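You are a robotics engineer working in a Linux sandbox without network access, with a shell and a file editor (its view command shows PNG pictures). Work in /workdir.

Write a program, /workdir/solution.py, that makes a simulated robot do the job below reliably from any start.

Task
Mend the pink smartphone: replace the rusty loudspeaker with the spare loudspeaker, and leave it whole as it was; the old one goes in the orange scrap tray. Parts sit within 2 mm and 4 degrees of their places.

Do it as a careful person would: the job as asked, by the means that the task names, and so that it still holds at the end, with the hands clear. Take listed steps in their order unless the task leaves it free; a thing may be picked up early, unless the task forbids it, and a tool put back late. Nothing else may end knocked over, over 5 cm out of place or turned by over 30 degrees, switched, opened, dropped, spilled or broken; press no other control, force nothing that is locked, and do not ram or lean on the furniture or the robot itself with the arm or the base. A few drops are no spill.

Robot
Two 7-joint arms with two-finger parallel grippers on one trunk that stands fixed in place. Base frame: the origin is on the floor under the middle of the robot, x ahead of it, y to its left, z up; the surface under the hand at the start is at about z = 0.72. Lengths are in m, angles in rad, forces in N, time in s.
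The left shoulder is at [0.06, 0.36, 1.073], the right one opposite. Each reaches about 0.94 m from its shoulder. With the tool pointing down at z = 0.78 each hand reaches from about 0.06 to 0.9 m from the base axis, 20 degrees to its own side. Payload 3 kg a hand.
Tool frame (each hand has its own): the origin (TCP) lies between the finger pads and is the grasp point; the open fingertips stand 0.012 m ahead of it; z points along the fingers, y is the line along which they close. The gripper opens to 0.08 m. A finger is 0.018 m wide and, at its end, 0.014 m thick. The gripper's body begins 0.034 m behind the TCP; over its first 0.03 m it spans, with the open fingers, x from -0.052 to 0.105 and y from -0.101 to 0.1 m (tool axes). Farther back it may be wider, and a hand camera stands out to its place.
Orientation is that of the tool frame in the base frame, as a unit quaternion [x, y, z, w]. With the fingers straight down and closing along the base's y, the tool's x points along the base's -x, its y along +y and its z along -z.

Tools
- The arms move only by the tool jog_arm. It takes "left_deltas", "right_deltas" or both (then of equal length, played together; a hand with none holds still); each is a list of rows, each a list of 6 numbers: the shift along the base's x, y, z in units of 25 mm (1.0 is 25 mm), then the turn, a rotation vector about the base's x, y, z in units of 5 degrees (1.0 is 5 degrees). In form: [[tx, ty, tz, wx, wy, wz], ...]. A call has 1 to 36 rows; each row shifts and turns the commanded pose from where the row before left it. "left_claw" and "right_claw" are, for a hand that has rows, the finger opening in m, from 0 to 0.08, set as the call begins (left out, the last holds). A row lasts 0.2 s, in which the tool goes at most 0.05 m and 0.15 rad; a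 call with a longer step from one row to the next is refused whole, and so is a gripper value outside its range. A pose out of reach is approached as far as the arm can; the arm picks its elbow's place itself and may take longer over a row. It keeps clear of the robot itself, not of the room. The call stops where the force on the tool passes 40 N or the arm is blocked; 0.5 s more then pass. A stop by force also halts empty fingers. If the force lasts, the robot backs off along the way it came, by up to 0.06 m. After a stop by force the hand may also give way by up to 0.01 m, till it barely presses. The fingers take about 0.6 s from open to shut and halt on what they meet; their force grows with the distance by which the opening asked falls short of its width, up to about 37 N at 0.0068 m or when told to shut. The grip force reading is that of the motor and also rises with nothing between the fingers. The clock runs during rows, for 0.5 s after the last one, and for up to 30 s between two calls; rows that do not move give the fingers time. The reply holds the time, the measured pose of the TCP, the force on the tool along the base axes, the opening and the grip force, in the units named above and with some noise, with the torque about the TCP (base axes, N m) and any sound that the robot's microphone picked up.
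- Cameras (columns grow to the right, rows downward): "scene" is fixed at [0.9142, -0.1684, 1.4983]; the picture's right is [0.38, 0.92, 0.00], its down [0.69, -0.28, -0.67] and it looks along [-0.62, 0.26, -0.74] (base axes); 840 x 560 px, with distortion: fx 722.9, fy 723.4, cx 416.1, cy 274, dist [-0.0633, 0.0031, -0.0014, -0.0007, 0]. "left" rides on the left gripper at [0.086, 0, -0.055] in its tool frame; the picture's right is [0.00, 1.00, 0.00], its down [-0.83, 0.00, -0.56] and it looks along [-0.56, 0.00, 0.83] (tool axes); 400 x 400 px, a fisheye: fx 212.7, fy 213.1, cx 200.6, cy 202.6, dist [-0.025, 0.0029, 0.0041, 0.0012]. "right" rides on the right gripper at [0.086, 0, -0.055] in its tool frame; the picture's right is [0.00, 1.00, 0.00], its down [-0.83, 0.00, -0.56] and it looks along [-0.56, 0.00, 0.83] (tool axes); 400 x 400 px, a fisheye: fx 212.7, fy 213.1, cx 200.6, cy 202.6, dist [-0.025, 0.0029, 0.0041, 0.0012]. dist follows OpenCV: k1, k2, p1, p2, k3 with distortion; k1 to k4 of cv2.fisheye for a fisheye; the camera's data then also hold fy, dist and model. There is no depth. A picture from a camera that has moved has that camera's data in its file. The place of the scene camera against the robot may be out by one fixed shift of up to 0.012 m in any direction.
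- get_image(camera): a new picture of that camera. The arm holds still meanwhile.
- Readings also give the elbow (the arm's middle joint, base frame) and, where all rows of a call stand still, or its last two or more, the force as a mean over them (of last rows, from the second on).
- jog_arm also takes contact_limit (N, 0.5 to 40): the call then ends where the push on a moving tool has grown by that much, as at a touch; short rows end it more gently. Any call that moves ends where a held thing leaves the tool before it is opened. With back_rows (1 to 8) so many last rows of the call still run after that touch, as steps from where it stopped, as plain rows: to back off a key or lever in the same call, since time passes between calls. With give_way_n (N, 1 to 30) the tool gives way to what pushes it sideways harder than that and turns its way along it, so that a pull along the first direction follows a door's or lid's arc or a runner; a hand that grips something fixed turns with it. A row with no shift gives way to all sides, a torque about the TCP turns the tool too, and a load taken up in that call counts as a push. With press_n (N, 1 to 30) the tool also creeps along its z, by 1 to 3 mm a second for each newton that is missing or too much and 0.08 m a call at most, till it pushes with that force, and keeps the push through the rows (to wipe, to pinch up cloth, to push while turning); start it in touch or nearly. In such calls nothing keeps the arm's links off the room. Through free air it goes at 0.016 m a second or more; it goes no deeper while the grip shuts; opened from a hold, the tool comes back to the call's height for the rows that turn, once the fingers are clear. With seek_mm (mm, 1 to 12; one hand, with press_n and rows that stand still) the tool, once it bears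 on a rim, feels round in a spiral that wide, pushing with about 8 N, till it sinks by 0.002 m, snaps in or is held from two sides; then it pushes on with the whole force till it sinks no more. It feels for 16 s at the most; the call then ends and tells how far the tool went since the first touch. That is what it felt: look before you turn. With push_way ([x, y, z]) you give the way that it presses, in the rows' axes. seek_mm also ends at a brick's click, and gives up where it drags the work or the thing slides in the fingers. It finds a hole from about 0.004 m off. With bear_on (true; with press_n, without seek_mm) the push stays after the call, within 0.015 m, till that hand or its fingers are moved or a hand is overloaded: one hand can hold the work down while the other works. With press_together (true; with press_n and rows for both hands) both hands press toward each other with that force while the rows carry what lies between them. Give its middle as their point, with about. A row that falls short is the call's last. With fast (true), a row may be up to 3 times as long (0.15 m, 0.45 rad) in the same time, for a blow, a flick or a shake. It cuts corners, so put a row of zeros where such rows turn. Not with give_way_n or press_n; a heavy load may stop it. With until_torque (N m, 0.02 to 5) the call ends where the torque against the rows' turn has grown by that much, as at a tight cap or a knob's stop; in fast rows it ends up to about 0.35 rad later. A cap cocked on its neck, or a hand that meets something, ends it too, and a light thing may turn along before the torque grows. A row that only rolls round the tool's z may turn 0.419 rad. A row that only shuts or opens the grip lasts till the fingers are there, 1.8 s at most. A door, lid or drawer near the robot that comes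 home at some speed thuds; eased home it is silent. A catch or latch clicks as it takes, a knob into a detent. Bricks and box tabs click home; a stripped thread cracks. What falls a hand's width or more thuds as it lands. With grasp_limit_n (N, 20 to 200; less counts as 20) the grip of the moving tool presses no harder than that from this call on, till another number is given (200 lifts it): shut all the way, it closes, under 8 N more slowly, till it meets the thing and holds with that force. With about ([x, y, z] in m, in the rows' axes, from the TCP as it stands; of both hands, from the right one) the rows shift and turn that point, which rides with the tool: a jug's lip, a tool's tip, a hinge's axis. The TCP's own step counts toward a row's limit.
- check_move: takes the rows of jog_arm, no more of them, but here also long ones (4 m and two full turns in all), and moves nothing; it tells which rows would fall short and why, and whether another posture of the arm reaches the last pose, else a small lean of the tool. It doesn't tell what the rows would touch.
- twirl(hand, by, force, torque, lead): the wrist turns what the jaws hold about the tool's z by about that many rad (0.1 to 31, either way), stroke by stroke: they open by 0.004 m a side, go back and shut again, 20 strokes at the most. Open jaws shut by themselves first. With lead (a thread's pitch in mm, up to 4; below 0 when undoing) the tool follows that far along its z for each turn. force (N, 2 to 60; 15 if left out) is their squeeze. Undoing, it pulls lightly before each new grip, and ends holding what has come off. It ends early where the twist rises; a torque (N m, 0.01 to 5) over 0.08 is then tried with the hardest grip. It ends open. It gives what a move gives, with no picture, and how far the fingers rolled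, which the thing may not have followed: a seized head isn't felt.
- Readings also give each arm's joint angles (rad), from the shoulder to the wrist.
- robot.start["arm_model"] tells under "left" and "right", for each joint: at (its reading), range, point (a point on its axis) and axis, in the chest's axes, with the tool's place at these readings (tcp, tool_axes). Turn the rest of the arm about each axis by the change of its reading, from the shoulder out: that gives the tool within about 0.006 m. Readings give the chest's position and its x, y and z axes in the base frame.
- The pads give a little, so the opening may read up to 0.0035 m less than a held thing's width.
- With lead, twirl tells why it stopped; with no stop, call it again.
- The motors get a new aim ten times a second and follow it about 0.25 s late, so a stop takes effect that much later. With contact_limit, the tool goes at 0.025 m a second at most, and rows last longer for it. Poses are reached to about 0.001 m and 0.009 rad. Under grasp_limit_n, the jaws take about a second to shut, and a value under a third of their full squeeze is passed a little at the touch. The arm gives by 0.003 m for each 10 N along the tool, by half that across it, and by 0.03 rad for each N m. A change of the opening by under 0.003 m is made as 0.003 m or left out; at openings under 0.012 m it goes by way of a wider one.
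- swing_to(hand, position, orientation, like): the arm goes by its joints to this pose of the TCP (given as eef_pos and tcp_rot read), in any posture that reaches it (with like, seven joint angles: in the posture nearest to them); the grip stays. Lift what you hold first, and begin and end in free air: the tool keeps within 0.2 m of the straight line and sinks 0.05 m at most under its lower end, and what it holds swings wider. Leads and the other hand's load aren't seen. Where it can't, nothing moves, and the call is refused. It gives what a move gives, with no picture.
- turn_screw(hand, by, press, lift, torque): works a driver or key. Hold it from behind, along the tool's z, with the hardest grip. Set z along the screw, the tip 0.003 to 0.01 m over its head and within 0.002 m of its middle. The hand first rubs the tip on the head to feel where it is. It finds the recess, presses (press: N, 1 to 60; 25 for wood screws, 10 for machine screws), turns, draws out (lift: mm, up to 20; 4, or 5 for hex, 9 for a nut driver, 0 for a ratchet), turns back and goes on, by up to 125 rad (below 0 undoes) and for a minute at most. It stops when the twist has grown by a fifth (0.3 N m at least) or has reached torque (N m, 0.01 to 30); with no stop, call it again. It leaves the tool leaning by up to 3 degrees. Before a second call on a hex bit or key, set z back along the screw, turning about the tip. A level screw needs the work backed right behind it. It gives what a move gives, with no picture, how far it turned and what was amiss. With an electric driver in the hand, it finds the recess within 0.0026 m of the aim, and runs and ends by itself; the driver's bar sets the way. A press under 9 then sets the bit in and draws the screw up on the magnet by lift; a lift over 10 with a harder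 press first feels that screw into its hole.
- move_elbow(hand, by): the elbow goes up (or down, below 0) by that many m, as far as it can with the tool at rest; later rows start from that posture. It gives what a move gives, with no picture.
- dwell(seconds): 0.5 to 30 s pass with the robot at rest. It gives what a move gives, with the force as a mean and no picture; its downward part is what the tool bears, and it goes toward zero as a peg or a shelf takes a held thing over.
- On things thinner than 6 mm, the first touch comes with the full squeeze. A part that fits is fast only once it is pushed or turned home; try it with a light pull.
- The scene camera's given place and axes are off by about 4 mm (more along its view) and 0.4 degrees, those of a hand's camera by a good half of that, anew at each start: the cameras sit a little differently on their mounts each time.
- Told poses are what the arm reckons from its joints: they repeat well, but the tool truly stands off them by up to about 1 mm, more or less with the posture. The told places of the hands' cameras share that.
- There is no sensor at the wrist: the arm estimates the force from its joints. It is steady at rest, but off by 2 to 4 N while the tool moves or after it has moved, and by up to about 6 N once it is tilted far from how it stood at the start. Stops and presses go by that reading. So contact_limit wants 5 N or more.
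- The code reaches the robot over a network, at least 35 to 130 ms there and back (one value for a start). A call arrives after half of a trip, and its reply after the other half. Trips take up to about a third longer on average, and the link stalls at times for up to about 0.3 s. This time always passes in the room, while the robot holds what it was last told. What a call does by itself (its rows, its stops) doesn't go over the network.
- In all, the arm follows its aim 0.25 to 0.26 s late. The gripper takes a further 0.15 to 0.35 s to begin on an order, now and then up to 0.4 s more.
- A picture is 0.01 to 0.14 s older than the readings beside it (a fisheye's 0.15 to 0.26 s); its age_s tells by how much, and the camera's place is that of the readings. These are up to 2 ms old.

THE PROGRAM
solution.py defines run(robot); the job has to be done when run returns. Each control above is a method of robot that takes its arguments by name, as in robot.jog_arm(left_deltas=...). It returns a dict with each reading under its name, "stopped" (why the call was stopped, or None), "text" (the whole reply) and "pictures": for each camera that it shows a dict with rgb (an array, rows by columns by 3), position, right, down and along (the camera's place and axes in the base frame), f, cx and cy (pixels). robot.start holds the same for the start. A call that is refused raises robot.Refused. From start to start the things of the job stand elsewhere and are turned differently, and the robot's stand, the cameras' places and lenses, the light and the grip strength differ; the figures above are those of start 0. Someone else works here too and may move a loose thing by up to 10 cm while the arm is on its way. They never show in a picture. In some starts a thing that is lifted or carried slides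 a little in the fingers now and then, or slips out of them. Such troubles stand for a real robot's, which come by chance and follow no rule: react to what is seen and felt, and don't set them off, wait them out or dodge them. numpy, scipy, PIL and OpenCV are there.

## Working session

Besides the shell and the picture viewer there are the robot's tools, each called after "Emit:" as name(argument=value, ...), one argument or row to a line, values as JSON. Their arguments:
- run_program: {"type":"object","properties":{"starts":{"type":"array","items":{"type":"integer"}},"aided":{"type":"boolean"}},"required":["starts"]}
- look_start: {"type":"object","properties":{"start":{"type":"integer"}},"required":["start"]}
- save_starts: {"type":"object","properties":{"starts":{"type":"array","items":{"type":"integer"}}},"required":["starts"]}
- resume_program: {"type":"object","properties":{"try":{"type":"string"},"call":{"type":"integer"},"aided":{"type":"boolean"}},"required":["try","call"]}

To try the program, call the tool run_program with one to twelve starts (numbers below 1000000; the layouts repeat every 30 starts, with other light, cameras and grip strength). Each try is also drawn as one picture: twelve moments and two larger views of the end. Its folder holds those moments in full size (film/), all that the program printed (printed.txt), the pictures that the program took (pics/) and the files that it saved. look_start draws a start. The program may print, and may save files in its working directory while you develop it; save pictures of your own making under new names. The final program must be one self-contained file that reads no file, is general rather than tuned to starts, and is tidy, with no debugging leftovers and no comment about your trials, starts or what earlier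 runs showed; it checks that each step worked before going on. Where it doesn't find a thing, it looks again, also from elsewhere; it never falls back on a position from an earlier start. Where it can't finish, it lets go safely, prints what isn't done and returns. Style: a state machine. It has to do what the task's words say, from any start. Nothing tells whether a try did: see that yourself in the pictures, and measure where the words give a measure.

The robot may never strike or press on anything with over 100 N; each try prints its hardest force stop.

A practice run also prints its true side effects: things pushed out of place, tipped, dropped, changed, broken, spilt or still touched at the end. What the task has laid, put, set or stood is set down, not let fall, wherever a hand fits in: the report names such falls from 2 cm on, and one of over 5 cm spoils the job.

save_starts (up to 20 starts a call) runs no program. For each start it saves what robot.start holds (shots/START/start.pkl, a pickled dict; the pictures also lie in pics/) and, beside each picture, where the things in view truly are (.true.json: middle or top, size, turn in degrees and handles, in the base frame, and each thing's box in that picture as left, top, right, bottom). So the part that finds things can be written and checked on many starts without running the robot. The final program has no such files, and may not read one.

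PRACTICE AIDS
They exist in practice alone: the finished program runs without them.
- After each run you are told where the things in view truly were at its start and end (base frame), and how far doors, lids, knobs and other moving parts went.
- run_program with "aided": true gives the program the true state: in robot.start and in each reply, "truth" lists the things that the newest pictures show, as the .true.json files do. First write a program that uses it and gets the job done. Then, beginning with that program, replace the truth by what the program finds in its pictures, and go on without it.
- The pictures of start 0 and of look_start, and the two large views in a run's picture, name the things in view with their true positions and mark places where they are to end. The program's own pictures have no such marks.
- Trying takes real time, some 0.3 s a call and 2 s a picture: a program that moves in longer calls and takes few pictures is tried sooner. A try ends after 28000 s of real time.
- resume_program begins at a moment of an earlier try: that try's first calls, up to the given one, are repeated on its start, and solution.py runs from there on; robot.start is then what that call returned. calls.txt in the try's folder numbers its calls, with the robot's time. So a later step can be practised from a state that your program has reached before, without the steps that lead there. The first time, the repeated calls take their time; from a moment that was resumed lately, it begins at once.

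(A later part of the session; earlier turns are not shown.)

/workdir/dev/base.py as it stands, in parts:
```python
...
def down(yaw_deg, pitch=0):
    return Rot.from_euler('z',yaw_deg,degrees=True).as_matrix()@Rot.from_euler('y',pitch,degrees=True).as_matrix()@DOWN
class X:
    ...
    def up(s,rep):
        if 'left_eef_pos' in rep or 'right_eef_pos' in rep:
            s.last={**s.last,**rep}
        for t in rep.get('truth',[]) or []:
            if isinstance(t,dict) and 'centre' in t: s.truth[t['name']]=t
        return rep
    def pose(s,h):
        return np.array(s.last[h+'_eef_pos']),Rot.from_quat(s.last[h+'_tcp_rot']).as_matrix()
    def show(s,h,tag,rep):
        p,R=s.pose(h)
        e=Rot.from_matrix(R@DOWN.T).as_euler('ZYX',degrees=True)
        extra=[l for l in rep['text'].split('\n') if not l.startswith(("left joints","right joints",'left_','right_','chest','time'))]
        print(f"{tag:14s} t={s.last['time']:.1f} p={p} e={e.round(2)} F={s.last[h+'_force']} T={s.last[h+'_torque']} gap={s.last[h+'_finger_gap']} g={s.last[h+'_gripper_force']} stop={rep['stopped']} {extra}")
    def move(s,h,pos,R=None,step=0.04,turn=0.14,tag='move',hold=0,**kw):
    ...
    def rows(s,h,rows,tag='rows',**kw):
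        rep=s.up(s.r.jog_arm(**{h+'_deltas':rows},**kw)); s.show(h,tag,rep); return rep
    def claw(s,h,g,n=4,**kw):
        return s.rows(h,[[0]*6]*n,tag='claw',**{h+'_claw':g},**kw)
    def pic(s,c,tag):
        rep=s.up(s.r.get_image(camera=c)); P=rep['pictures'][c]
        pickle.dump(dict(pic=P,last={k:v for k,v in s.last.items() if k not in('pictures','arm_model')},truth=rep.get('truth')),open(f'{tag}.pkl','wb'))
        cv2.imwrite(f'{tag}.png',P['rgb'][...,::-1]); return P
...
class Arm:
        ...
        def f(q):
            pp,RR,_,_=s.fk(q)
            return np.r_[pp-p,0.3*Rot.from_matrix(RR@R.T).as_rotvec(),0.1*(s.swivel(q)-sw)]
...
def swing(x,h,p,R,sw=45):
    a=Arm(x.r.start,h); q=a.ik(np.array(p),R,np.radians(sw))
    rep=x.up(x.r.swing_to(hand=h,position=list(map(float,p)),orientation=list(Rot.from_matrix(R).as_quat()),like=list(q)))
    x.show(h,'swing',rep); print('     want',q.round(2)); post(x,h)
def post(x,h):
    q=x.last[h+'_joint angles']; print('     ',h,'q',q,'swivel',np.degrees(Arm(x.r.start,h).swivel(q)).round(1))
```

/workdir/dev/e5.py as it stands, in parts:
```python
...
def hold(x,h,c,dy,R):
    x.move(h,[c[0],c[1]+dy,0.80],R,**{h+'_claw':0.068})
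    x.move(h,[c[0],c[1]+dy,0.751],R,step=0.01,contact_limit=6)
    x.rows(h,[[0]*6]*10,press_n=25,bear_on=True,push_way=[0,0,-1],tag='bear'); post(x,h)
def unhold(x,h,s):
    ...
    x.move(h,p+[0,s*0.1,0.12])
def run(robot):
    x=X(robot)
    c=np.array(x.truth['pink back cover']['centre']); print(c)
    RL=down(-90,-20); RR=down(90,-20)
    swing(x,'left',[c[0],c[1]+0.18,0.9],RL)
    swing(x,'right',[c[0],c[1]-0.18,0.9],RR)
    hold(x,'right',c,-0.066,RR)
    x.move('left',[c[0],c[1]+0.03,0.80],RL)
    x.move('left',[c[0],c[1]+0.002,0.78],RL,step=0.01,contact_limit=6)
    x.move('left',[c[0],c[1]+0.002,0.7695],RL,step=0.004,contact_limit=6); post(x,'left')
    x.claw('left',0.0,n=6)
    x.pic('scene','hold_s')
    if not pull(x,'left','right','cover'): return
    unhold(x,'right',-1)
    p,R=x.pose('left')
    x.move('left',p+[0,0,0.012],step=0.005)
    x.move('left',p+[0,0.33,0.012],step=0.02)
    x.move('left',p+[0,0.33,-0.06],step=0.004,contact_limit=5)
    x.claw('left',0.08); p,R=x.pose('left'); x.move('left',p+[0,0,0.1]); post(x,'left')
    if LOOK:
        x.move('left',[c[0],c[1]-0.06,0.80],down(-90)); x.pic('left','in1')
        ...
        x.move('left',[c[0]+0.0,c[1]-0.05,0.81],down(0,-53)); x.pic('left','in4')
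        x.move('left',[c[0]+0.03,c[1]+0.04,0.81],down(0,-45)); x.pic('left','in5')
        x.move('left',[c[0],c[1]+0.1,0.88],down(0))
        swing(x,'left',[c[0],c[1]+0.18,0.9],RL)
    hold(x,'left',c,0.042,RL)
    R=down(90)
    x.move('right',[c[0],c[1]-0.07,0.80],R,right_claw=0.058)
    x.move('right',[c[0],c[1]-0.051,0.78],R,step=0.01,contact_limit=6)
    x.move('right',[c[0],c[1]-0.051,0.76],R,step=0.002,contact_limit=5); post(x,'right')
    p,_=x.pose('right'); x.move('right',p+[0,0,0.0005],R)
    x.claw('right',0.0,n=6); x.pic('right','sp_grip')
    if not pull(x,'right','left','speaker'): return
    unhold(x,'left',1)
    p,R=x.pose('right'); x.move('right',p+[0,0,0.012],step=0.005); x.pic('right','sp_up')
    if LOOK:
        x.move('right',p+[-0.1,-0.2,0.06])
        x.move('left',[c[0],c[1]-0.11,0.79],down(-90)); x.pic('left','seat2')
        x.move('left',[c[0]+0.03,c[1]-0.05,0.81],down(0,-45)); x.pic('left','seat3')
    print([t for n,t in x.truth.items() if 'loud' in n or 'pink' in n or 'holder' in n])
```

View /workdir/dev/m.png

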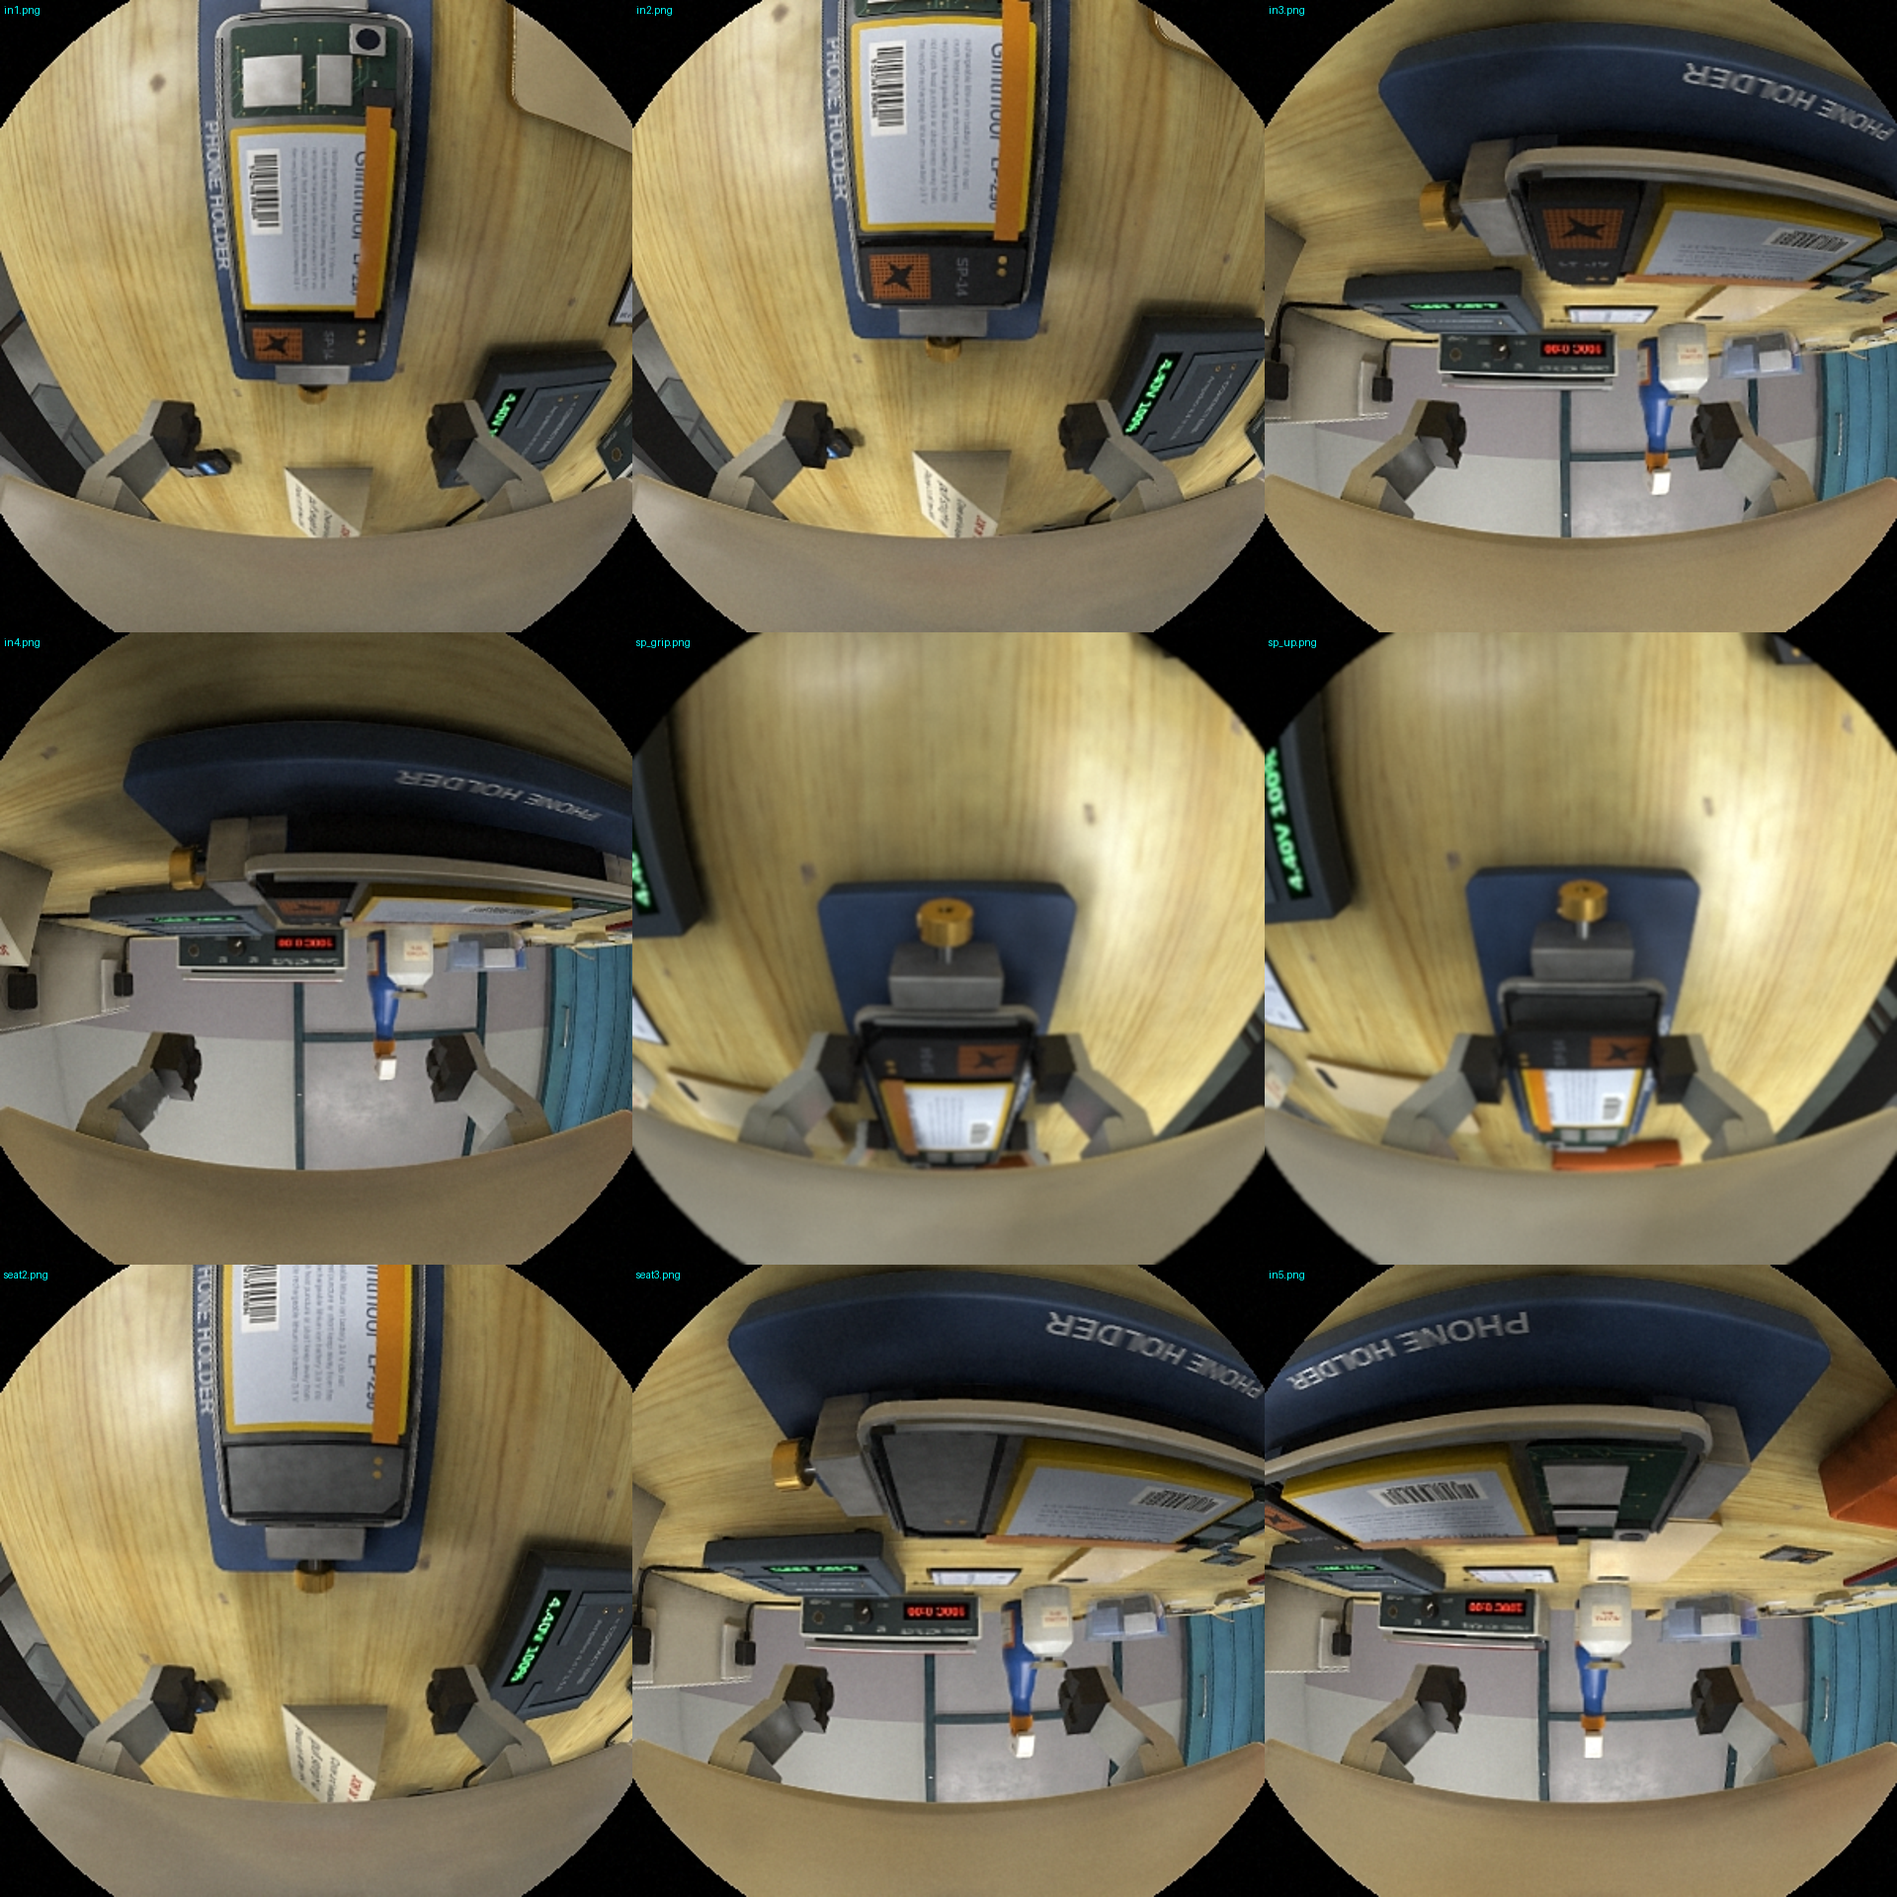

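```bash
cd /workdir && python3 - <<'E'
s=open('dev/e5.py').read()
s=s.replace("""    x.move(h,[c[0],c[1]+dy,0.751],R,step=0.01,contact_limit=6)
""","""    x.move(h,[c[0],c[1]+dy,0.754],R,step=0.01,contact_limit=6)
    x.move(h,[c[0],c[1]+dy,0.742],R,step=0.002,contact_limit=6)
""")
s=s.replace("""    x.move('right',[c[0],c[1]-0.051,0.76],R,step=0.002,contact_limit=5); post(x,'right')
    p,_=x.pose('right'); x.move('right',p+[0,0,0.0005],R)
""","""    x.move('right',[c[0],c[1]-0.051,0.7685],R,step=0.004,contact_limit=5); post(x,'right')
""")
s=s.replace("""    print([t for n,t in x.truth.items() if 'loud' in n or 'pink' in n or 'holder' in n])""","""    print([t for n,t in x.truth.items() if 'loud' in n or 'pink' in n or 'holder' in n])
    for i in range(8): x.rows('right',[[0.0003/0.025,0,0,0,0,0]],tag='fine')
    for i in range(6): x.rows('right',[[0,0,0,0,0,0.04]],tag='finerot')
    for i in range(3): x.rows('right',[[0]*6],tag='zero')""")
s=s.replace("def run(robot):\n","def run(robot):\n    import sys; sys.stdout=open('log.txt','w',buffering=1)\n")
s=s.replace("    x.pic('scene','hold_s')\n","")
open('dev/e5.py','w').write(s)
E
(echo LOOK=False; cat dev/base.py dev/e5.py) > solution.py
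```

```text
(no output)
```

Emit:
run_program(
  starts=[1,2,6,13,30,60],
  aided=true,
)

```text
start 1: the program ran to its end; ended at 73 s after 44 calls; force stops 0; side effects: sp holder is still touched; sp old is still touched; picture: runs/007_start1/film.png
truly, at the start (base frame, m): spare loudspeaker middle [0.336, -0.112, 0.731], turned -64.0 degrees; pink back cover middle [0.45, -0.03, 0.758], turned -90.0 degrees; orange scrap tray top [0.42, 0.15, 0.724], turned -90.0 degrees; battery charger plug middle [0.61, -0.408, 0.805], turned -180.0 degrees; charge key middle [0.566, -0.225, 0.742], slid to -0.0 (shut 0.0, open 0.002); alcohol pump dish middle [0.75, 0.035, 0.805], slid to -0.0 (shut 0.0, open 0.004); battery charger middle [0.605, -0.18, 0.732], turned -90.0 degrees; repair ticket middle [0.462, -0.295, 0.748], turned -90.0 degrees; black circuit board middle [0.6, 0.185, 0.721], turned 82.0 degrees; battery charger cord middle [0.622, -0.336, 0.732]; hot plate power key middle [0.755, -0.233, 0.753], slid to -0.0 (shut 0.0, open 0.002); gold glass back middle [0.605, 0.05, 0.728], turned -180.0 degrees; heat dial middle [0.748, -0.175, 0.75], turned to 0.0 degrees (shut 0.0, open 270.0); gold phone middle [0.605, 0.05, 0.723], turned -180.0 degrees; screen cleaner spray trigger middle [0.891, 0.025, 0.9], turned to -0.0 degrees (shut 0.0, open 20.0); wipes box middle [0.798, 0.195, 0.761], turned 133.0 degrees
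truly, at the end (base frame, m): spare loudspeaker middle [0.336, -0.112, 0.731], turned -64.0 degrees; pink back cover middle [0.451, 0.3, 0.724], turned -90.0 degrees; rusty loudspeaker middle [0.452, -0.079, 0.761], turned -90.0 degrees; orange scrap tray top [0.42, 0.15, 0.724], turned -90.0 degrees; phone holder middle [0.45, -0.03, 0.74], turned -90.0 degrees; loudspeaker rest middle [0.336, -0.112, 0.724], turned -64.0 degrees; orange scrap tray middle [0.42, 0.15, 0.732], turned -90.0 degrees; gold phone middle [0.605, 0.05, 0.723], turned -180.0 degrees; gold glass back middle [0.605, 0.05, 0.728], turned -180.0 degrees; charge key middle [0.566, -0.225, 0.742], slid to -0.0 (shut 0.0, open 0.002); battery charger middle [0.605, -0.18, 0.732], turned -90.0 degrees; repair ticket middle [0.462, -0.295, 0.748], turned -90.0 degrees; black circuit board middle [0.6, 0.185, 0.721], turned 82.0 degrees; flat phone battery middle [0.68, -0.056, 0.722], turned 90.0 degrees; flat phone battery lead middle [0.701, -0.108, 0.723], turned to -0.1 degrees (shut -10.0, open 170.0); alcohol dispenser middle [0.75, 0.035, 0.759], turned -90.0 degrees
truly, parts that move: charge key slides from 0 (shut) to 2 (open) mm: -0 at the start, -0 to -0 on the way, -0 at the end; alcohol pump dish slides from 0 (shut) to 4 (open) mm: -0 at the start, -0 to -0 on the way, -0 at the end; hot plate power key slides from 0 (shut) to 2 (open) mm: -0 at the start, -0 to -0 on the way, -0 at the end; heat dial turns from 0 (shut) to 270 (open) degrees: 0 at the start, 0 to 0 on the way, 0 at the end; screen cleaner spray trigger turns from 0 (shut) to 20 (open) degrees: -0 at the start, -0 to -0 on the way, -0 at the end; flat phone battery lead turns from -10 (shut) to 170 (open) degrees: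 -0.1 at the start, -0.1 to -0.1 on the way, -0.1 at the end

start 2: the program ran to its end; ended at 98 s after 69 calls; force stops 0; side effects: sp old is still touched; picture: runs/007_start2/film.png
truly, at the start (base frame, m): spare loudspeaker middle [0.516, -0.254, 0.731], turned -98.0 degrees; pink back cover middle [0.5, -0.08, 0.758], turned -90.0 degrees; orange scrap tray top [0.47, 0.1, 0.724], turned -90.0 degrees; repair ticket middle [0.512, -0.345, 0.748], turned -90.0 degrees; battery charger plug middle [0.66, -0.458, 0.805], turned -180.0 degrees; loudspeaker rest middle [0.516, -0.254, 0.724], turned -98.0 degrees; charge key middle [0.616, -0.275, 0.742], slid to -0.0 (shut 0.0, open 0.002); battery charger middle [0.655, -0.23, 0.732], turned -90.0 degrees; battery charger cord middle [0.672, -0.386, 0.732]; black circuit board middle [0.65, 0.135, 0.721], turned 82.0 degrees; orange scrap tray middle [0.47, 0.1, 0.732], turned -90.0 degrees; red phone middle [0.665, 0.3, 0.724], turned 98.0 degrees; phone holder middle [0.5, -0.08, 0.74], turned -90.0 degrees; gold glass back middle [0.655, 0.0, 0.728], turned -180.0 degrees; gold phone middle [0.655, 0.0, 0.723], turned -180.0 degrees; alcohol pump dish middle [0.8, -0.015, 0.805], slid to -0.0 (shut 0.0, open 0.004)
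truly, at the end (base frame, m): spare loudspeaker middle [0.516, -0.254, 0.731], turned -98.0 degrees; pink back cover middle [0.501, 0.251, 0.724], turned -90.0 degrees; rusty loudspeaker middle [0.502, -0.13, 0.774], turned -89.0 degrees; orange scrap tray top [0.47, 0.1, 0.724], turned -90.0 degrees; phone holder middle [0.5, -0.08, 0.74], turned -90.0 degrees; loudspeaker rest middle [0.516, -0.254, 0.724], turned -98.0 degrees; orange scrap tray middle [0.47, 0.1, 0.732], turned -90.0 degrees; charge key middle [0.616, -0.275, 0.742], slid to -0.0 (shut 0.0, open 0.002); battery charger middle [0.655, -0.23, 0.732], turned -90.0 degrees; gold glass back middle [0.655, 0.0, 0.728], turned -180.0 degrees; gold phone middle [0.655, 0.0, 0.723], turned -180.0 degrees; repair ticket middle [0.512, -0.345, 0.748], turned -90.0 degrees; black circuit board middle [0.65, 0.135, 0.721], turned 82.0 degrees; flat phone battery middle [0.73, -0.106, 0.722], turned 90.0 degrees; flat phone battery lead middle [0.751, -0.158, 0.723], turned to -0.1 degrees (shut -10.0, open 170.0); battery charger cord middle [0.672, -0.386, 0.732]
truly, parts that move: charge key slides from 0 (shut) to 2 (open) mm: -0 at the start, -0 to -0 on the way, -0 at the end; alcohol pump dish slides from 0 (shut) to 4 (open) mm: -0 at the start, -0 to -0 on the way, -0 at the end; heat dial turns from 0 (shut) to 270 (open) degrees: 0 at the start, 0 to 0 on the way, 0 at the end; flat phone battery lead turns from -10 (shut) to 170 (open) degrees: -0.1 at the start, -0.1 to -0.1 on the way, -0.1 at the end

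start 6: the program ran to its end; ended at 73 s after 43 calls; force stops 1, the hardest at 40 N; side effects: sp holder is still touched; sp old is still touched; picture: runs/007_start6/film.png
truly, at the start (base frame, m): spare loudspeaker middle [0.349, -0.099, 0.731], turned -95.0 degrees; pink back cover middle [0.4, 0.07, 0.758], turned -90.0 degrees; orange scrap tray top [0.37, 0.25, 0.724], turned -90.0 degrees; battery charger plug middle [0.56, -0.308, 0.805], turned -180.0 degrees; phone hot plate plug middle [0.79, -0.308, 0.805], turned -180.0 degrees; battery charger cord middle [0.572, -0.236, 0.732]; heat dial middle [0.698, -0.075, 0.75], turned to 0.0 degrees (shut 0.0, open 270.0); charge key middle [0.516, -0.125, 0.742], slid to -0.0 (shut 0.0, open 0.002); black circuit board middle [0.55, 0.285, 0.721], turned 82.0 degrees; battery charger middle [0.555, -0.08, 0.732], turned -90.0 degrees; red phone middle [0.565, 0.45, 0.724], turned 98.0 degrees; phone hot plate cord middle [0.792, -0.24, 0.732]; phone hot plate middle [0.775, -0.05, 0.756], turned -90.0 degrees; repair ticket middle [0.412, -0.195, 0.748], turned -90.0 degrees; orange scrap tray middle [0.37, 0.25, 0.732], turned -90.0 degrees; alcohol pump dish middle [0.7, 0.135, 0.805], slid to -0.0 (shut 0.0, open 0.004)
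truly, at the end (base frame, m): spare loudspeaker middle [0.349, -0.099, 0.731], turned -95.0 degrees; pink back cover middle [0.401, 0.4, 0.724], turned -90.0 degrees; rusty loudspeaker middle [0.4, 0.019, 0.761], turned -90.0 degrees; orange scrap tray top [0.37, 0.25, 0.724], turned -90.0 degrees; phone holder middle [0.4, 0.07, 0.74], turned -90.0 degrees; loudspeaker rest middle [0.349, -0.099, 0.724], turned -95.0 degrees; orange scrap tray middle [0.37, 0.25, 0.732], turned -90.0 degrees; gold phone middle [0.555, 0.15, 0.723], turned -180.0 degrees; gold glass back middle [0.555, 0.15, 0.728], turned -180.0 degrees; charge key middle [0.516, -0.125, 0.742], slid to -0.0 (shut 0.0, open 0.002); battery charger middle [0.555, -0.08, 0.732], turned -90.0 degrees; repair ticket middle [0.412, -0.195, 0.748], turned -90.0 degrees; black circuit board middle [0.55, 0.285, 0.721], turned 82.0 degrees; flat phone battery middle [0.63, 0.043, 0.722], turned 90.0 degrees; flat phone battery lead middle [0.651, -0.008, 0.723], turned to -0.1 degrees (shut -10.0, open 170.0); alcohol dispenser middle [0.7, 0.135, 0.759], turned -90.0 degrees
truly, parts that move: heat dial turns from 0 (shut) to 270 (open) degrees: 0 at the start, 0 to 0 on the way, 0 at the end; charge key slides from 0 (shut) to 2 (open) mm: -0 at the start, -0 to -0 on the way, -0 at the end; alcohol pump dish slides from 0 (shut) to 4 (open) mm: -0 at the start, -0 to -0 on the way, -0 at the end; flat phone battery lead turns from -10 (shut) to 170 (open) degrees: -0.1 at the start, -0.1 to -0.1 on the way, -0.1 at the end

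start 13: the program ran to its end; ended at 106 s after 75 calls; force stops 0; side effects: sp old is still touched; picture: runs/007_start13/film.png
truly, at the start (base frame, m): spare loudspeaker middle [0.475, -0.28, 0.731], turned -103.0 degrees; pink back cover middle [0.55, -0.13, 0.758], turned -90.0 degrees; orange scrap tray top [0.52, 0.05, 0.724], turned -90.0 degrees; orange scrap tray middle [0.52, 0.05, 0.732], turned -90.0 degrees; battery charger plug middle [0.71, -0.508, 0.805], turned -180.0 degrees; repair ticket middle [0.562, -0.395, 0.748], turned -90.0 degrees; charge key middle [0.666, -0.325, 0.742], slid to -0.0 (shut 0.0, open 0.002); phone holder middle [0.55, -0.13, 0.74], turned -90.0 degrees; battery charger cord middle [0.722, -0.436, 0.732]; loudspeaker rest middle [0.475, -0.28, 0.724], turned -103.0 degrees; black circuit board middle [0.7, 0.085, 0.721], turned 82.0 degrees; battery charger middle [0.705, -0.28, 0.732], turned -90.0 degrees; gold glass back middle [0.705, -0.05, 0.728], turned -180.0 degrees; gold phone middle [0.705, -0.05, 0.723], turned -180.0 degrees; red phone middle [0.715, 0.25, 0.724], turned 98.0 degrees; hot plate power key middle [0.855, -0.333, 0.753], slid to -0.0 (shut 0.0, open 0.002)
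truly, at the end (base frame, m): spare loudspeaker middle [0.475, -0.28, 0.731], turned -103.0 degrees; pink back cover middle [0.542, 0.2, 0.724], turned -90.0 degrees; rusty loudspeaker middle [0.552, -0.179, 0.774], turned -89.0 degrees; orange scrap tray top [0.52, 0.05, 0.724], turned -90.0 degrees; phone holder middle [0.549, -0.13, 0.74], turned -90.0 degrees; loudspeaker rest middle [0.475, -0.28, 0.724], turned -103.0 degrees; orange scrap tray middle [0.52, 0.05, 0.732], turned -90.0 degrees; charge key middle [0.666, -0.325, 0.742], slid to -0.0 (shut 0.0, open 0.002); battery charger middle [0.705, -0.28, 0.732], turned -90.0 degrees; gold glass back middle [0.705, -0.05, 0.728], turned -180.0 degrees; gold phone middle [0.705, -0.05, 0.723], turned -180.0 degrees; repair ticket middle [0.562, -0.395, 0.748], turned -90.0 degrees; black circuit board middle [0.7, 0.085, 0.721], turned 82.0 degrees; flat phone battery middle [0.78, -0.156, 0.722], turned 90.0 degrees; flat phone battery lead middle [0.801, -0.208, 0.723], turned to -0.1 degrees (shut -10.0, open 170.0); battery charger cord middle [0.722, -0.436, 0.732]
truly, parts that move: charge key slides from 0 (shut) to 2 (open) mm: -0 at the start, -0 to -0 on the way, -0 at the end; hot plate power key slides from 0 (shut) to 2 (open) mm: -0 at the start, -0 to -0 on the way, -0 at the end; alcohol pump dish slides from 0 (shut) to 4 (open) mm: -0 at the start, -0 to -0 on the way, -0 at the end; flat phone battery lead turns from -10 (shut) to 170 (open) degrees: -0.1 at the start, -0.1 to -0.1 on the way, -0.1 at the end; heat dial turns from 0 (shut) to 270 (open) degrees: 0 at the start, 0 to 0 on the way, 0 at the end

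start 30: the program ran to its end; ended at 91 s after 64 calls; force stops 0; side effects: sp old is still touched; picture: runs/007_start30/film.png
truly, at the start (base frame, m): spare loudspeaker middle [0.415, -0.225, 0.731], turned -69.0 degrees; pink back cover middle [0.5, -0.03, 0.758], turned -90.0 degrees; orange scrap tray top [0.47, 0.15, 0.724], turned -90.0 degrees; battery charger plug middle [0.66, -0.408, 0.805], turned -180.0 degrees; repair ticket middle [0.512, -0.295, 0.748], turned -90.0 degrees; battery charger cord middle [0.672, -0.336, 0.732]; charge key middle [0.616, -0.225, 0.742], slid to -0.0 (shut 0.0, open 0.002); black circuit board middle [0.65, 0.185, 0.721], turned 82.0 degrees; alcohol pump dish middle [0.8, 0.035, 0.805], slid to -0.0 (shut 0.0, open 0.004); orange scrap tray middle [0.47, 0.15, 0.732], turned -90.0 degrees; gold glass back middle [0.655, 0.05, 0.728], turned -180.0 degrees; gold phone middle [0.655, 0.05, 0.723], turned -180.0 degrees; battery charger middle [0.655, -0.18, 0.732], turned -90.0 degrees; red phone middle [0.665, 0.35, 0.724], turned 98.0 degrees; wipes box middle [0.848, 0.195, 0.761], turned 133.0 degrees; alcohol dispenser middle [0.8, 0.035, 0.759], turned -90.0 degrees
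truly, at the end (base frame, m): spare loudspeaker middle [0.415, -0.225, 0.731], turned -69.0 degrees; pink back cover middle [0.501, 0.3, 0.724], turned -90.0 degrees; rusty loudspeaker middle [0.503, -0.079, 0.771], turned -89.0 degrees; orange scrap tray top [0.47, 0.15, 0.724], turned -90.0 degrees; phone holder middle [0.5, -0.03, 0.74], turned -90.0 degrees; orange scrap tray middle [0.47, 0.15, 0.732], turned -90.0 degrees; loudspeaker rest middle [0.415, -0.225, 0.724], turned -69.0 degrees; charge key middle [0.616, -0.225, 0.742], slid to -0.0 (shut 0.0, open 0.002); battery charger middle [0.655, -0.18, 0.732], turned -90.0 degrees; gold glass back middle [0.655, 0.05, 0.728], turned -180.0 degrees; gold phone middle [0.655, 0.05, 0.723], turned -180.0 degrees; repair ticket middle [0.512, -0.295, 0.748], turned -90.0 degrees; black circuit board middle [0.65, 0.185, 0.721], turned 82.0 degrees; flat phone battery middle [0.73, -0.056, 0.722], turned 90.0 degrees; flat phone battery lead middle [0.751, -0.108, 0.723], turned to -0.1 degrees (shut -10.0, open 170.0); battery charger cord middle [0.672, -0.336, 0.732]
truly, parts that move: charge key slides from 0 (shut) to 2 (open) mm: -0 at the start, -0 to -0 on the way, -0 at the end; alcohol pump dish slides from 0 (shut) to 4 (open) mm: -0 at the start, -0 to -0 on the way, -0 at the end; heat dial turns from 0 (shut) to 270 (open) degrees: 0 at the start, 0 to 0 on the way, 0 at the end; flat phone battery lead turns from -10 (shut) to 170 (open) degrees: -0.1 at the start, -0.1 to -0.1 on the way, -0.1 at the end

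start 60: the program ran to its end; ended at 77 s after 49 calls; force stops 0; side effects: sp holder is still touched; sp old is still touched; picture: runs/007_start60/film.png
truly, at the start (base frame, m): spare loudspeaker middle [0.415, -0.225, 0.731], turned -69.0 degrees; pink back cover middle [0.5, -0.03, 0.758], turned -90.0 degrees; orange scrap tray top [0.47, 0.15, 0.724], turned -90.0 degrees; orange scrap tray middle [0.47, 0.15, 0.732], turned -90.0 degrees; battery charger plug middle [0.66, -0.408, 0.805], turned -180.0 degrees; charge key middle [0.616, -0.225, 0.742], slid to -0.0 (shut 0.0, open 0.002); repair ticket middle [0.512, -0.295, 0.748], turned -90.0 degrees; phone holder middle [0.5, -0.03, 0.74], turned -90.0 degrees; black circuit board middle [0.65, 0.185, 0.721], turned 82.0 degrees; gold glass back middle [0.655, 0.05, 0.728], turned -180.0 degrees; gold phone middle [0.655, 0.05, 0.723], turned -180.0 degrees; battery charger middle [0.655, -0.18, 0.732], turned -90.0 degrees; battery charger cord middle [0.672, -0.336, 0.732]; loudspeaker rest middle [0.415, -0.225, 0.724], turned -69.0 degrees; alcohol pump dish middle [0.8, 0.035, 0.805], slid to -0.0 (shut 0.0, open 0.004); red phone middle [0.665, 0.35, 0.724], turned 98.0 degrees
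truly, at the end (base frame, m): spare loudspeaker middle [0.415, -0.225, 0.731], turned -69.0 degrees; pink back cover middle [0.5, 0.3, 0.724], turned -91.0 degrees; rusty loudspeaker middle [0.501, -0.08, 0.762], turned -90.0 degrees; orange scrap tray top [0.47, 0.15, 0.724], turned -90.0 degrees; phone holder middle [0.5, -0.03, 0.74], turned -90.0 degrees; orange scrap tray middle [0.47, 0.15, 0.732], turned -90.0 degrees; gold phone middle [0.655, 0.05, 0.723], turned -180.0 degrees; gold glass back middle [0.655, 0.05, 0.728], turned -180.0 degrees; loudspeaker rest middle [0.415, -0.225, 0.724], turned -69.0 degrees; charge key middle [0.616, -0.225, 0.742], slid to -0.0 (shut 0.0, open 0.002); battery charger middle [0.655, -0.18, 0.732], turned -90.0 degrees; repair ticket middle [0.512, -0.295, 0.748], turned -90.0 degrees; black circuit board middle [0.65, 0.185, 0.721], turned 82.0 degrees; flat phone battery middle [0.73, -0.056, 0.722], turned 90.0 degrees; flat phone battery lead middle [0.751, -0.108, 0.723], turned to -0.1 degrees (shut -10.0, open 170.0); alcohol dispenser middle [0.8, 0.035, 0.759], turned -90.0 degrees
truly, parts that move: charge key slides from 0 (shut) to 2 (open) mm: -0 at the start, -0 to -0 on the way, -0 at the end; alcohol pump dish slides from 0 (shut) to 4 (open) mm: -0 at the start, -0 to -0 on the way, -0 at the end; heat dial turns from 0 (shut) to 270 (open) degrees: 0 at the start, 0 to 0 on the way, 0 at the end; flat phone battery lead turns from -10 (shut) to 170 (open) degrees: -0.1 at the start, -0.1 to -0.1 on the way, -0.1 at the end
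```

```bash
cd /workdir && for s in 1 2 6 13 30 60; do echo "== $s"; grep -E "^   (cover|speaker)" runs/007_start$s/log.txt | awk '{printf "%s%s/%s%s ", substr($1,1,1),substr($3,2),substr($4,4),($0~/pop/?"POP":"")} END{print ""}'; grep -E "RESULT|^bear" runs/007_start$s/log.txt | sed 's/T=.*stop=/ /' | cut -c1-150; done; grep -E "^(fine|zero)" runs/007_start2/log.txt | cut -c1-80
```

```text
== 1
c=0.0/0.0 c=3.1/0.0 c=3.5/0.0 c=6.9/0.1 c=10.3/0.1 c=10.7/0.1 c=14.1/0.1 c=14.3/0.1 c=1.4/5.5POP s=-0.1/0.0 s=-0.2/1.4 s=-0.4/1.4 s=-0.3/2.3 s=-0.3/3.3 s=-0.3/3.3 s=-0.1/4.4 
bear           t=14.7 p=[ 0.4501 -0.0966  0.748 ] e=[ 90.15 -20.12   0.05] F=[-3.1, -3.0, 26.5]  None []
RESULT cover 14.3 True grip 43.5
bear           t=59.1 p=[0.4502 0.0122 0.7486] e=[-90.24 -20.11  -0.04] F=[-1.5, 4.2, 26.2]  None []
RESULT speaker -0.3 False grip 43.7
== 2
c=2.3/0.0 c=2.4/0.0 c=5.7/0.0 c=8.9/0.0 c=9.2/0.0 c=12.7/0.0 c=12.8/0.0 c=16.0/0.0 c=3.8/5.5POP s=0.1/0.0 s=3.2/0.0 s=3.8/0.0 s=6.7/0.0 s=9.5/0.0 s=10.1/0.0 s=13.3/0.0 s=13.4/0.0 s=1.5/5.3POP 
bear           t=14.2 p=[ 0.5009 -0.1459  0.7484] e=[ 90.08 -19.71  -0.01] F=[-5.7, -4.2, 30.7]  None []
RESULT cover 16.0 True grip 38.1
bear           t=60.1 p=[ 0.5007 -0.0389  0.7492] e=[-90.1  -19.79   0.1 ] F=[-4.6, 7.2, 30.9]  None []
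RESULT speaker 13.4 True grip 37.4
== 6
c=0.1/0.0 c=3.0/0.0 c=2.5/0.0 c=7.8/0.0 c=9.0/0.0 c=8.8/0.0 c=1.1/3.9POP s=-0.1/0.0 s=-2.3/1.0 s=-2.6/1.0 s=-1.3/1.9 s=-1.3/2.0 s=-1.2/3.2 s=-1.3/3.2 s=-0.9/4.5 
bear           t=15.6 p=[0.4008 0.0036 0.7489] e=[ 89.92 -20.19   0.02] F=[-0.7, -2.2, 25.0]  None []
RESULT cover 8.8 True grip 31.6
bear           t=57.4 p=[0.4006 0.1125 0.7484] e=[-90.08 -20.03   0.01] F=[-1.6, 1.8, 19.9]  None ['stops so far: 1, the hardest at 40 N']
RESULT speaker -1.3 False grip 32.3
== 13
c=2.2/0.0 c=4.2/0.0 c=4.0/0.0 c=6.2/0.0 c=6.2/0.0 c=7.7/0.0 c=8.1/0.0 c=10.1/0.0 c=12.1/0.0 c=12.1/0.0 c=14.0/0.1 c=14.1/0.1 c=16.1/0.1 c=3.7/8.2POP s=2.7/0.0 s=2.7/0.0 s=6.1/0.0 s=8.6/0.0 s=9.0/0.0 s=11.5/0.0 s=11.6/0.0 s=14.4/0.0 s=14.4/0.0 s=5.5/5.2POP 
bear           t=14.0 p=[ 0.5502 -0.1968  0.7487] e=[ 90.   -20.36   0.  ] F=[-3.9, -1.1, 25.2]  None []
RESULT cover 16.1 True grip 33.1
bear           t=66.5 p=[ 0.5499 -0.0884  0.7489] e=[-90.15 -20.12  -0.05] F=[-1.8, 3.2, 24.4]  None []
RESULT speaker 14.4 True grip 32.9
== 30
c=0.0/0.0 c=2.7/0.0 c=2.7/0.0 c=6.0/0.0 c=8.7/0.0 c=8.8/0.0 c=11.5/0.0 c=11.7/0.0 c=0.0/5.4POP s=0.0/0.0 s=2.9/0.0 s=3.0/0.0 s=0.2/2.3POP 
bear           t=14.2 p=[ 0.5009 -0.0956  0.7487] e=[ 90.08 -19.71  -0.01] F=[-3.2, -2.7, 24.0]  None []
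RESULT cover 11.7 True grip 39.7
bear           t=59.0 p=[0.5005 0.0122 0.7479] e=[-89.9  -20.27  -0.1 ] F=[-3.1, 3.6, 24.0]  None []
RESULT speaker 3.0 True grip 40.0
== 60
c=0.0/0.0 c=2.7/0.0 c=2.8/0.0 c=5.5/0.0 c=7.7/0.0 c=7.7/0.0 c=10.1/0.0 c=10.0/0.0 c=12.3/0.0 c=12.6/0.0 c=14.7/0.0 c=-0.1/7.1POP s=0.0/0.0 s=0.1/1.0 s=0.2/1.1 s=0.0/2.3 s=-0.1/2.3 s=-0.8/3.5 s=-0.3/3.8 s=-0.4/3.7 s=0.5/5.1 
bear           t=14.5 p=[ 0.5012 -0.0962  0.7489] e=[ 89.99 -19.46   0.08] F=[-2.0, -3.7, 25.2]  None []
RESULT cover 14.7 True grip 32.1
bear           t=59.8 p=[0.5005 0.0116 0.7486] e=[-90.   -20.36   0.  ] F=[-2.6, 4.3, 24.7]  None []
RESULT speaker -0.4 False grip 31.7
fine           t=85.3 p=[ 0.5001 -0.1315  0.7855] e=[90.16 -0.    0.16] F=[-1.5,
fine           t=86.1 p=[ 0.5001 -0.1315  0.7855] e=[90.16 -0.    0.16] F=[-1.5,
fine           t=87.0 p=[ 0.5011 -0.1315  0.7854] e=[90.16 -0.    0.16] F=[-2.2,
fine           t=87.8 p=[ 0.5011 -0.1316  0.7855] e=[90.16 -0.    0.16] F=[-2.2,
fine           t=88.6 p=[ 0.5011 -0.1316  0.7855] e=[90.16 -0.    0.16] F=[-2.2,
fine           t=89.5 p=[ 0.5017 -0.1316  0.7856] e=[90.16 -0.    0.16] F=[-2.4,
fine           t=90.3 p=[ 0.5017 -0.1316  0.7857] e=[90.16 -0.    0.16] F=[-2.6,
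fine           t=91.0 p=[ 0.5017 -0.1316  0.7857] e=[90.16 -0.    0.16] F=[-2.7,
finerot        t=91.8 p=[ 0.5017 -0.1316  0.7857] e=[90.16 -0.    0.16] F=[-2.5,
finerot        t=92.7 p=[ 0.5023 -0.1314  0.7855] e=[90.65 -0.    0.16] F=[-1.9,
finerot        t=93.5 p=[ 0.5024 -0.1315  0.7856] e=[90.65 -0.    0.16] F=[-1.1,
finerot        t=94.3 p=[ 0.5024 -0.1315  0.7856] e=[90.65 -0.    0.16] F=[-1.2,
finerot        t=95.0 p=[ 0.5024 -0.1316  0.7856] e=[91.21 -0.    0.16] F=[-1.0,
finerot        t=95.8 p=[ 0.5024 -0.1315  0.7856] e=[91.21 -0.    0.16] F=[-0.7,
zero           t=96.6 p=[ 0.5024 -0.1315  0.7856] e=[91.21 -0.    0.16] F=[-0.8,
zero           t=97.3 p=[ 0.5024 -0.1315  0.7856] e=[91.21 -0.    0.16] F=[-1.0,
zero           t=98.1 p=[ 0.5024 -0.1315  0.7856] e=[91.21 -0.    0.16] F=[-1.0,
```

```bash
cd /workdir && f(){ sed 's/T=\[[^]]*\]//; s/the commanded pose.*//' | cut -c1-230; }; for s in 1 6 60 2; do echo "== $s"; grep -B2 -E "^   speaker 0" runs/007_start$s/log.txt | grep claw | f; done; echo; grep -B1 -m1 "passed its limit" runs/007_start6/log.txt | f; echo; grep -A9 "RESULT cover" runs/007_start13/log.txt | f | tail -6
```

```text
== 1
claw           t=65.2 p=[ 0.4495 -0.0805  0.7688] e=[90.16  0.08  0.24] F=[-1.8, -3.2, 1.1]  gap=0.0486 g=44.1 stop=None ['heard: pop']
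== 6
claw           t=63.5 p=[0.3998 0.0194 0.7691] e=[89.84 -0.41 -0.24] F=[-1.4, -0.5, -1.1]  gap=0.0488 g=32.1 stop=None ['heard: pop', 'stops so far: 1, the hardest at 40 N']
== 60
claw           t=66.0 p=[ 0.4992 -0.0808  0.7689] e=[90.16  0.4   0.24] F=[-2.8, -1.0, 0.5]  gap=0.0488 g=31.9 stop=None ['heard: pop']
== 2
claw           t=66.5 p=[ 0.5004 -0.1314  0.769 ] e=[90.    0.    0.16] F=[0.3, -0.5, -0.3]  gap=0.0488 g=38.3 stop=None []

RESULT cover 8.8 True grip 31.6
move           t=32.0 p=[0.4015 0.0022 0.7489] e=[ 89.92 -20.03   0.01] F=[-0.8, 0.8, -1.0]  gap=0.068 g=0.0 stop=stopped in row 2 (right hand): the force on the tool passed its limit at 40 N (the readings are from after the stop)

move           t=44.0 p=[ 0.5494 -0.2969  0.8691] e=[ 90.1  -20.27  -0.1 ] F=[0.6, 2.9, -0.9]  gap=0.0801 g=0.2 stop=None []
move           t=45.1 p=[ 0.5497 -0.1277  0.7903] e=[-89.89 -19.87  -0.18] F=[0.9, -1.5, -1.0]  gap=0.0592 g=33.3 stop=None []
move           t=49.1 p=[0.55   0.2019 0.7904] e=[-89.89 -19.87  -0.18] F=[1.2, 0.0, -0.7]  gap=0.0592 g=33.2 stop=None []
move           t=52.9 p=[0.55   0.2016 0.7362] e=[-89.87 -19.95  -0.27] F=[0.1, -0.3, 2.5]  gap=0.0592 g=32.6 stop=stopped in row 16 (left hand): the force on the tool changed by as much as was asked; 
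claw           t=54.7 p=[0.55   0.2016 0.7362] e=[-89.89 -19.87  -0.18] F=[0.0, -0.5, 2.4]  gap=0.0801 g=0.2 stop=None []
move           t=55.9 p=[0.5495 0.2019 0.8357] e=[-89.79 -19.78  -0.28] F=[2.1, -0.9, -0.4]  gap=0.0801 g=0.1 stop=None []
```

```bash
cd /workdir && cat > dev/e6.py <<'E'
class Y(X):
    def __init__(s,r):
        super().__init__(r); s.cmd={h:s.pose(h) for h in('left','right')}
    def go(s,h,pos,R=None,step=0.04,turn=0.14,hold=0,tag=None,**kw):
        p,R0=s.cmd[h]
        if R is None: R=R0
        pos=np.array(pos,float); d=pos-p; w=Rot.from_matrix(R@R0.T).as_rotvec()
        n=max(1,int(np.ceil(max(np.linalg.norm(d)/step,np.linalg.norm(w)/turn))))
        rows=[list(d/n/0.025)+list(np.degrees(w)/n/5)]*n+[[0]*6]*hold
        rep=s.up(s.r.jog_arm(**{h+'_deltas':rows},**kw))
        if rep['stopped']:
            m=s.pose(h)
            if "row's line" in rep['stopped']: u=d/np.linalg.norm(d); s.cmd[h]=(p+u*((m[0]-p)@u),R)
            else: s.cmd[h]=m
        else: s.cmd[h]=(pos,R)
        if tag: s.show(h,tag,rep)
        return rep
    def by(s,h,d,**kw): return s.go(h,s.cmd[h][0]+d,**kw)
def heard(rep): return [l for l in rep['text'].split('\n') if 'heard' in l or 'lean' in l]
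def pull(x,h):
    f0=x.last[h+'_force'][2]; out=[]
    for i in range(10):
        rep=x.by(h,[0,0,0.001],hold=1); out.append(round(f0-x.last[h+'_force'][2]))
        if heard(rep): break
        if i>2 and out[-1]<2: break
    print('   pull',out,heard(rep))
def insert(x,h,p,R,off,yaw,name):
    R2=Rot.from_euler('z',yaw,degrees=True).as_matrix()@R
    x.go(h,p+[0,0,0.009],R); x.go(h,p+[off[0]*1e-3,off[1]*1e-3,0.008],R2,hold=2)
    print(name,off,yaw,'actual',((x.pose(h)[0]-p)*1e3).round(1))
    rep=x.by(h,[0,0,-0.012],step=0.002,contact_limit=5); print('   touch',((x.pose(h)[0]-p)*1e3).round(1),heard(rep))
    f0=np.array(x.last[h+'_force']); out=[]; ok=bool(heard(rep))
    for i in range(12):
        if ok: break
        rep=x.by(h,[0,0,-0.001],hold=1); f=np.array(x.last[h+'_force'])-f0; out.append((round(f[2]),round((x.pose(h)[0]-p)[2]*1e3,1)))
        ok=bool(heard(rep))
        if f[2]>28: break
    x.pic(h,f'{name}_{off[0]}_{off[1]}_{yaw}')
    print('   push',[(int(a),float(b)) for a,b in out],heard(rep),((x.pose(h)[0]-p)*1e3).round(1),x.last[h+'_force'],x.truth.get(name,{}).get('centre'),x.truth.get(name,{}).get('tilt'))
    x.go(h,np.r_[x.cmd[h][0][:2],x.pose(h)[0][2]],hold=1)
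    if ok: pull(x,h)
def hold(x,h,c,dy,R):
    x.go(h,[c[0],c[1]+dy,0.80],R,**{h+'_claw':0.068})
    x.go(h,[c[0],c[1]+dy,0.754],R,step=0.01,contact_limit=6)
    x.go(h,[c[0],c[1]+dy,0.742],R,step=0.002,contact_limit=6)
    x.by(h,[0,0,-0.006],step=0.002,hold=1,tag='hold')
def unhold(x,h,s):
    x.by(h,[0,0,0.009],step=0.003,tag='unhold'); x.claw(h,0.08)
    x.by(h,[0,s*0.03,0.02],step=0.01); x.by(h,[0,s*0.1,0.1])
def run(robot):
    import sys; sys.stdout=open('log.txt','w',buffering=1)
    x=Y(robot)
    c=np.array(x.truth['pink back cover']['centre']); print(c)
    RL=down(-90,-20); RR=down(90,-20)
    for h,s,R in(('left',1,RL),('right',-1,RR)):
        p=np.array([c[0],c[1]+s*0.18,0.9]); swing(x,h,p,R); x.cmd[h]=(p,R)
    hold(x,'right',c,-0.068,RR)
    x.go('left',[c[0],c[1]+0.03,0.80],RL)
    p=np.array([c[0],c[1]+0.002,0.7695])
    x.go('left',p+[0,0,0.01],step=0.01); x.go('left',p,step=0.004,tag='at')
    x.claw('left',0.0,n=6); p=x.pose('left')[0]
    pull(x,'left')
    for off,yaw in(((0,0),0),((1,0),0),((0,1),0),((0,-2),0),((-2,0),0),((0,0),2),((0,3),0),((3,0),0)):
        insert(x,'left',p,RL,off,yaw,'pink back cover')
    x.go('left',p+[0,0,0.008],RL)
    unhold(x,'right',-1)
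    x.go('left',p+[0,0,0.018],step=0.005); x.go('left',p+[0,0.33,0.018],step=0.02)
    x.by('left',[0,0,-0.06],step=0.004,contact_limit=5)
    x.claw('left',0.08); x.by('left',[0,0,0.1])
    hold(x,'left',c,0.042,RL)
    R=down(90); p=np.array([c[0],c[1]-0.051,0.7685])
    x.go('right',[c[0],c[1]-0.07,0.80],R,right_claw=0.058)
    x.go('right',p+[0,0,0.01],step=0.01); x.go('right',p,step=0.004,tag='at')
    x.claw('right',0.0,n=6); p=x.pose('right')[0]
    pull(x,'right')
    for off,yaw in(((0,0),0),((1,0),0),((0,1),0),((0,-1),0),((0,-2),0),((0,2),0),((-2,0),0),((0,0),3),((0,3),0),((3,0),0)):
        insert(x,'right',p,R,off,yaw,'rusty loudspeaker')
E
cat dev/base.py dev/e6.py > solution.py
```

```text
(no output)
```

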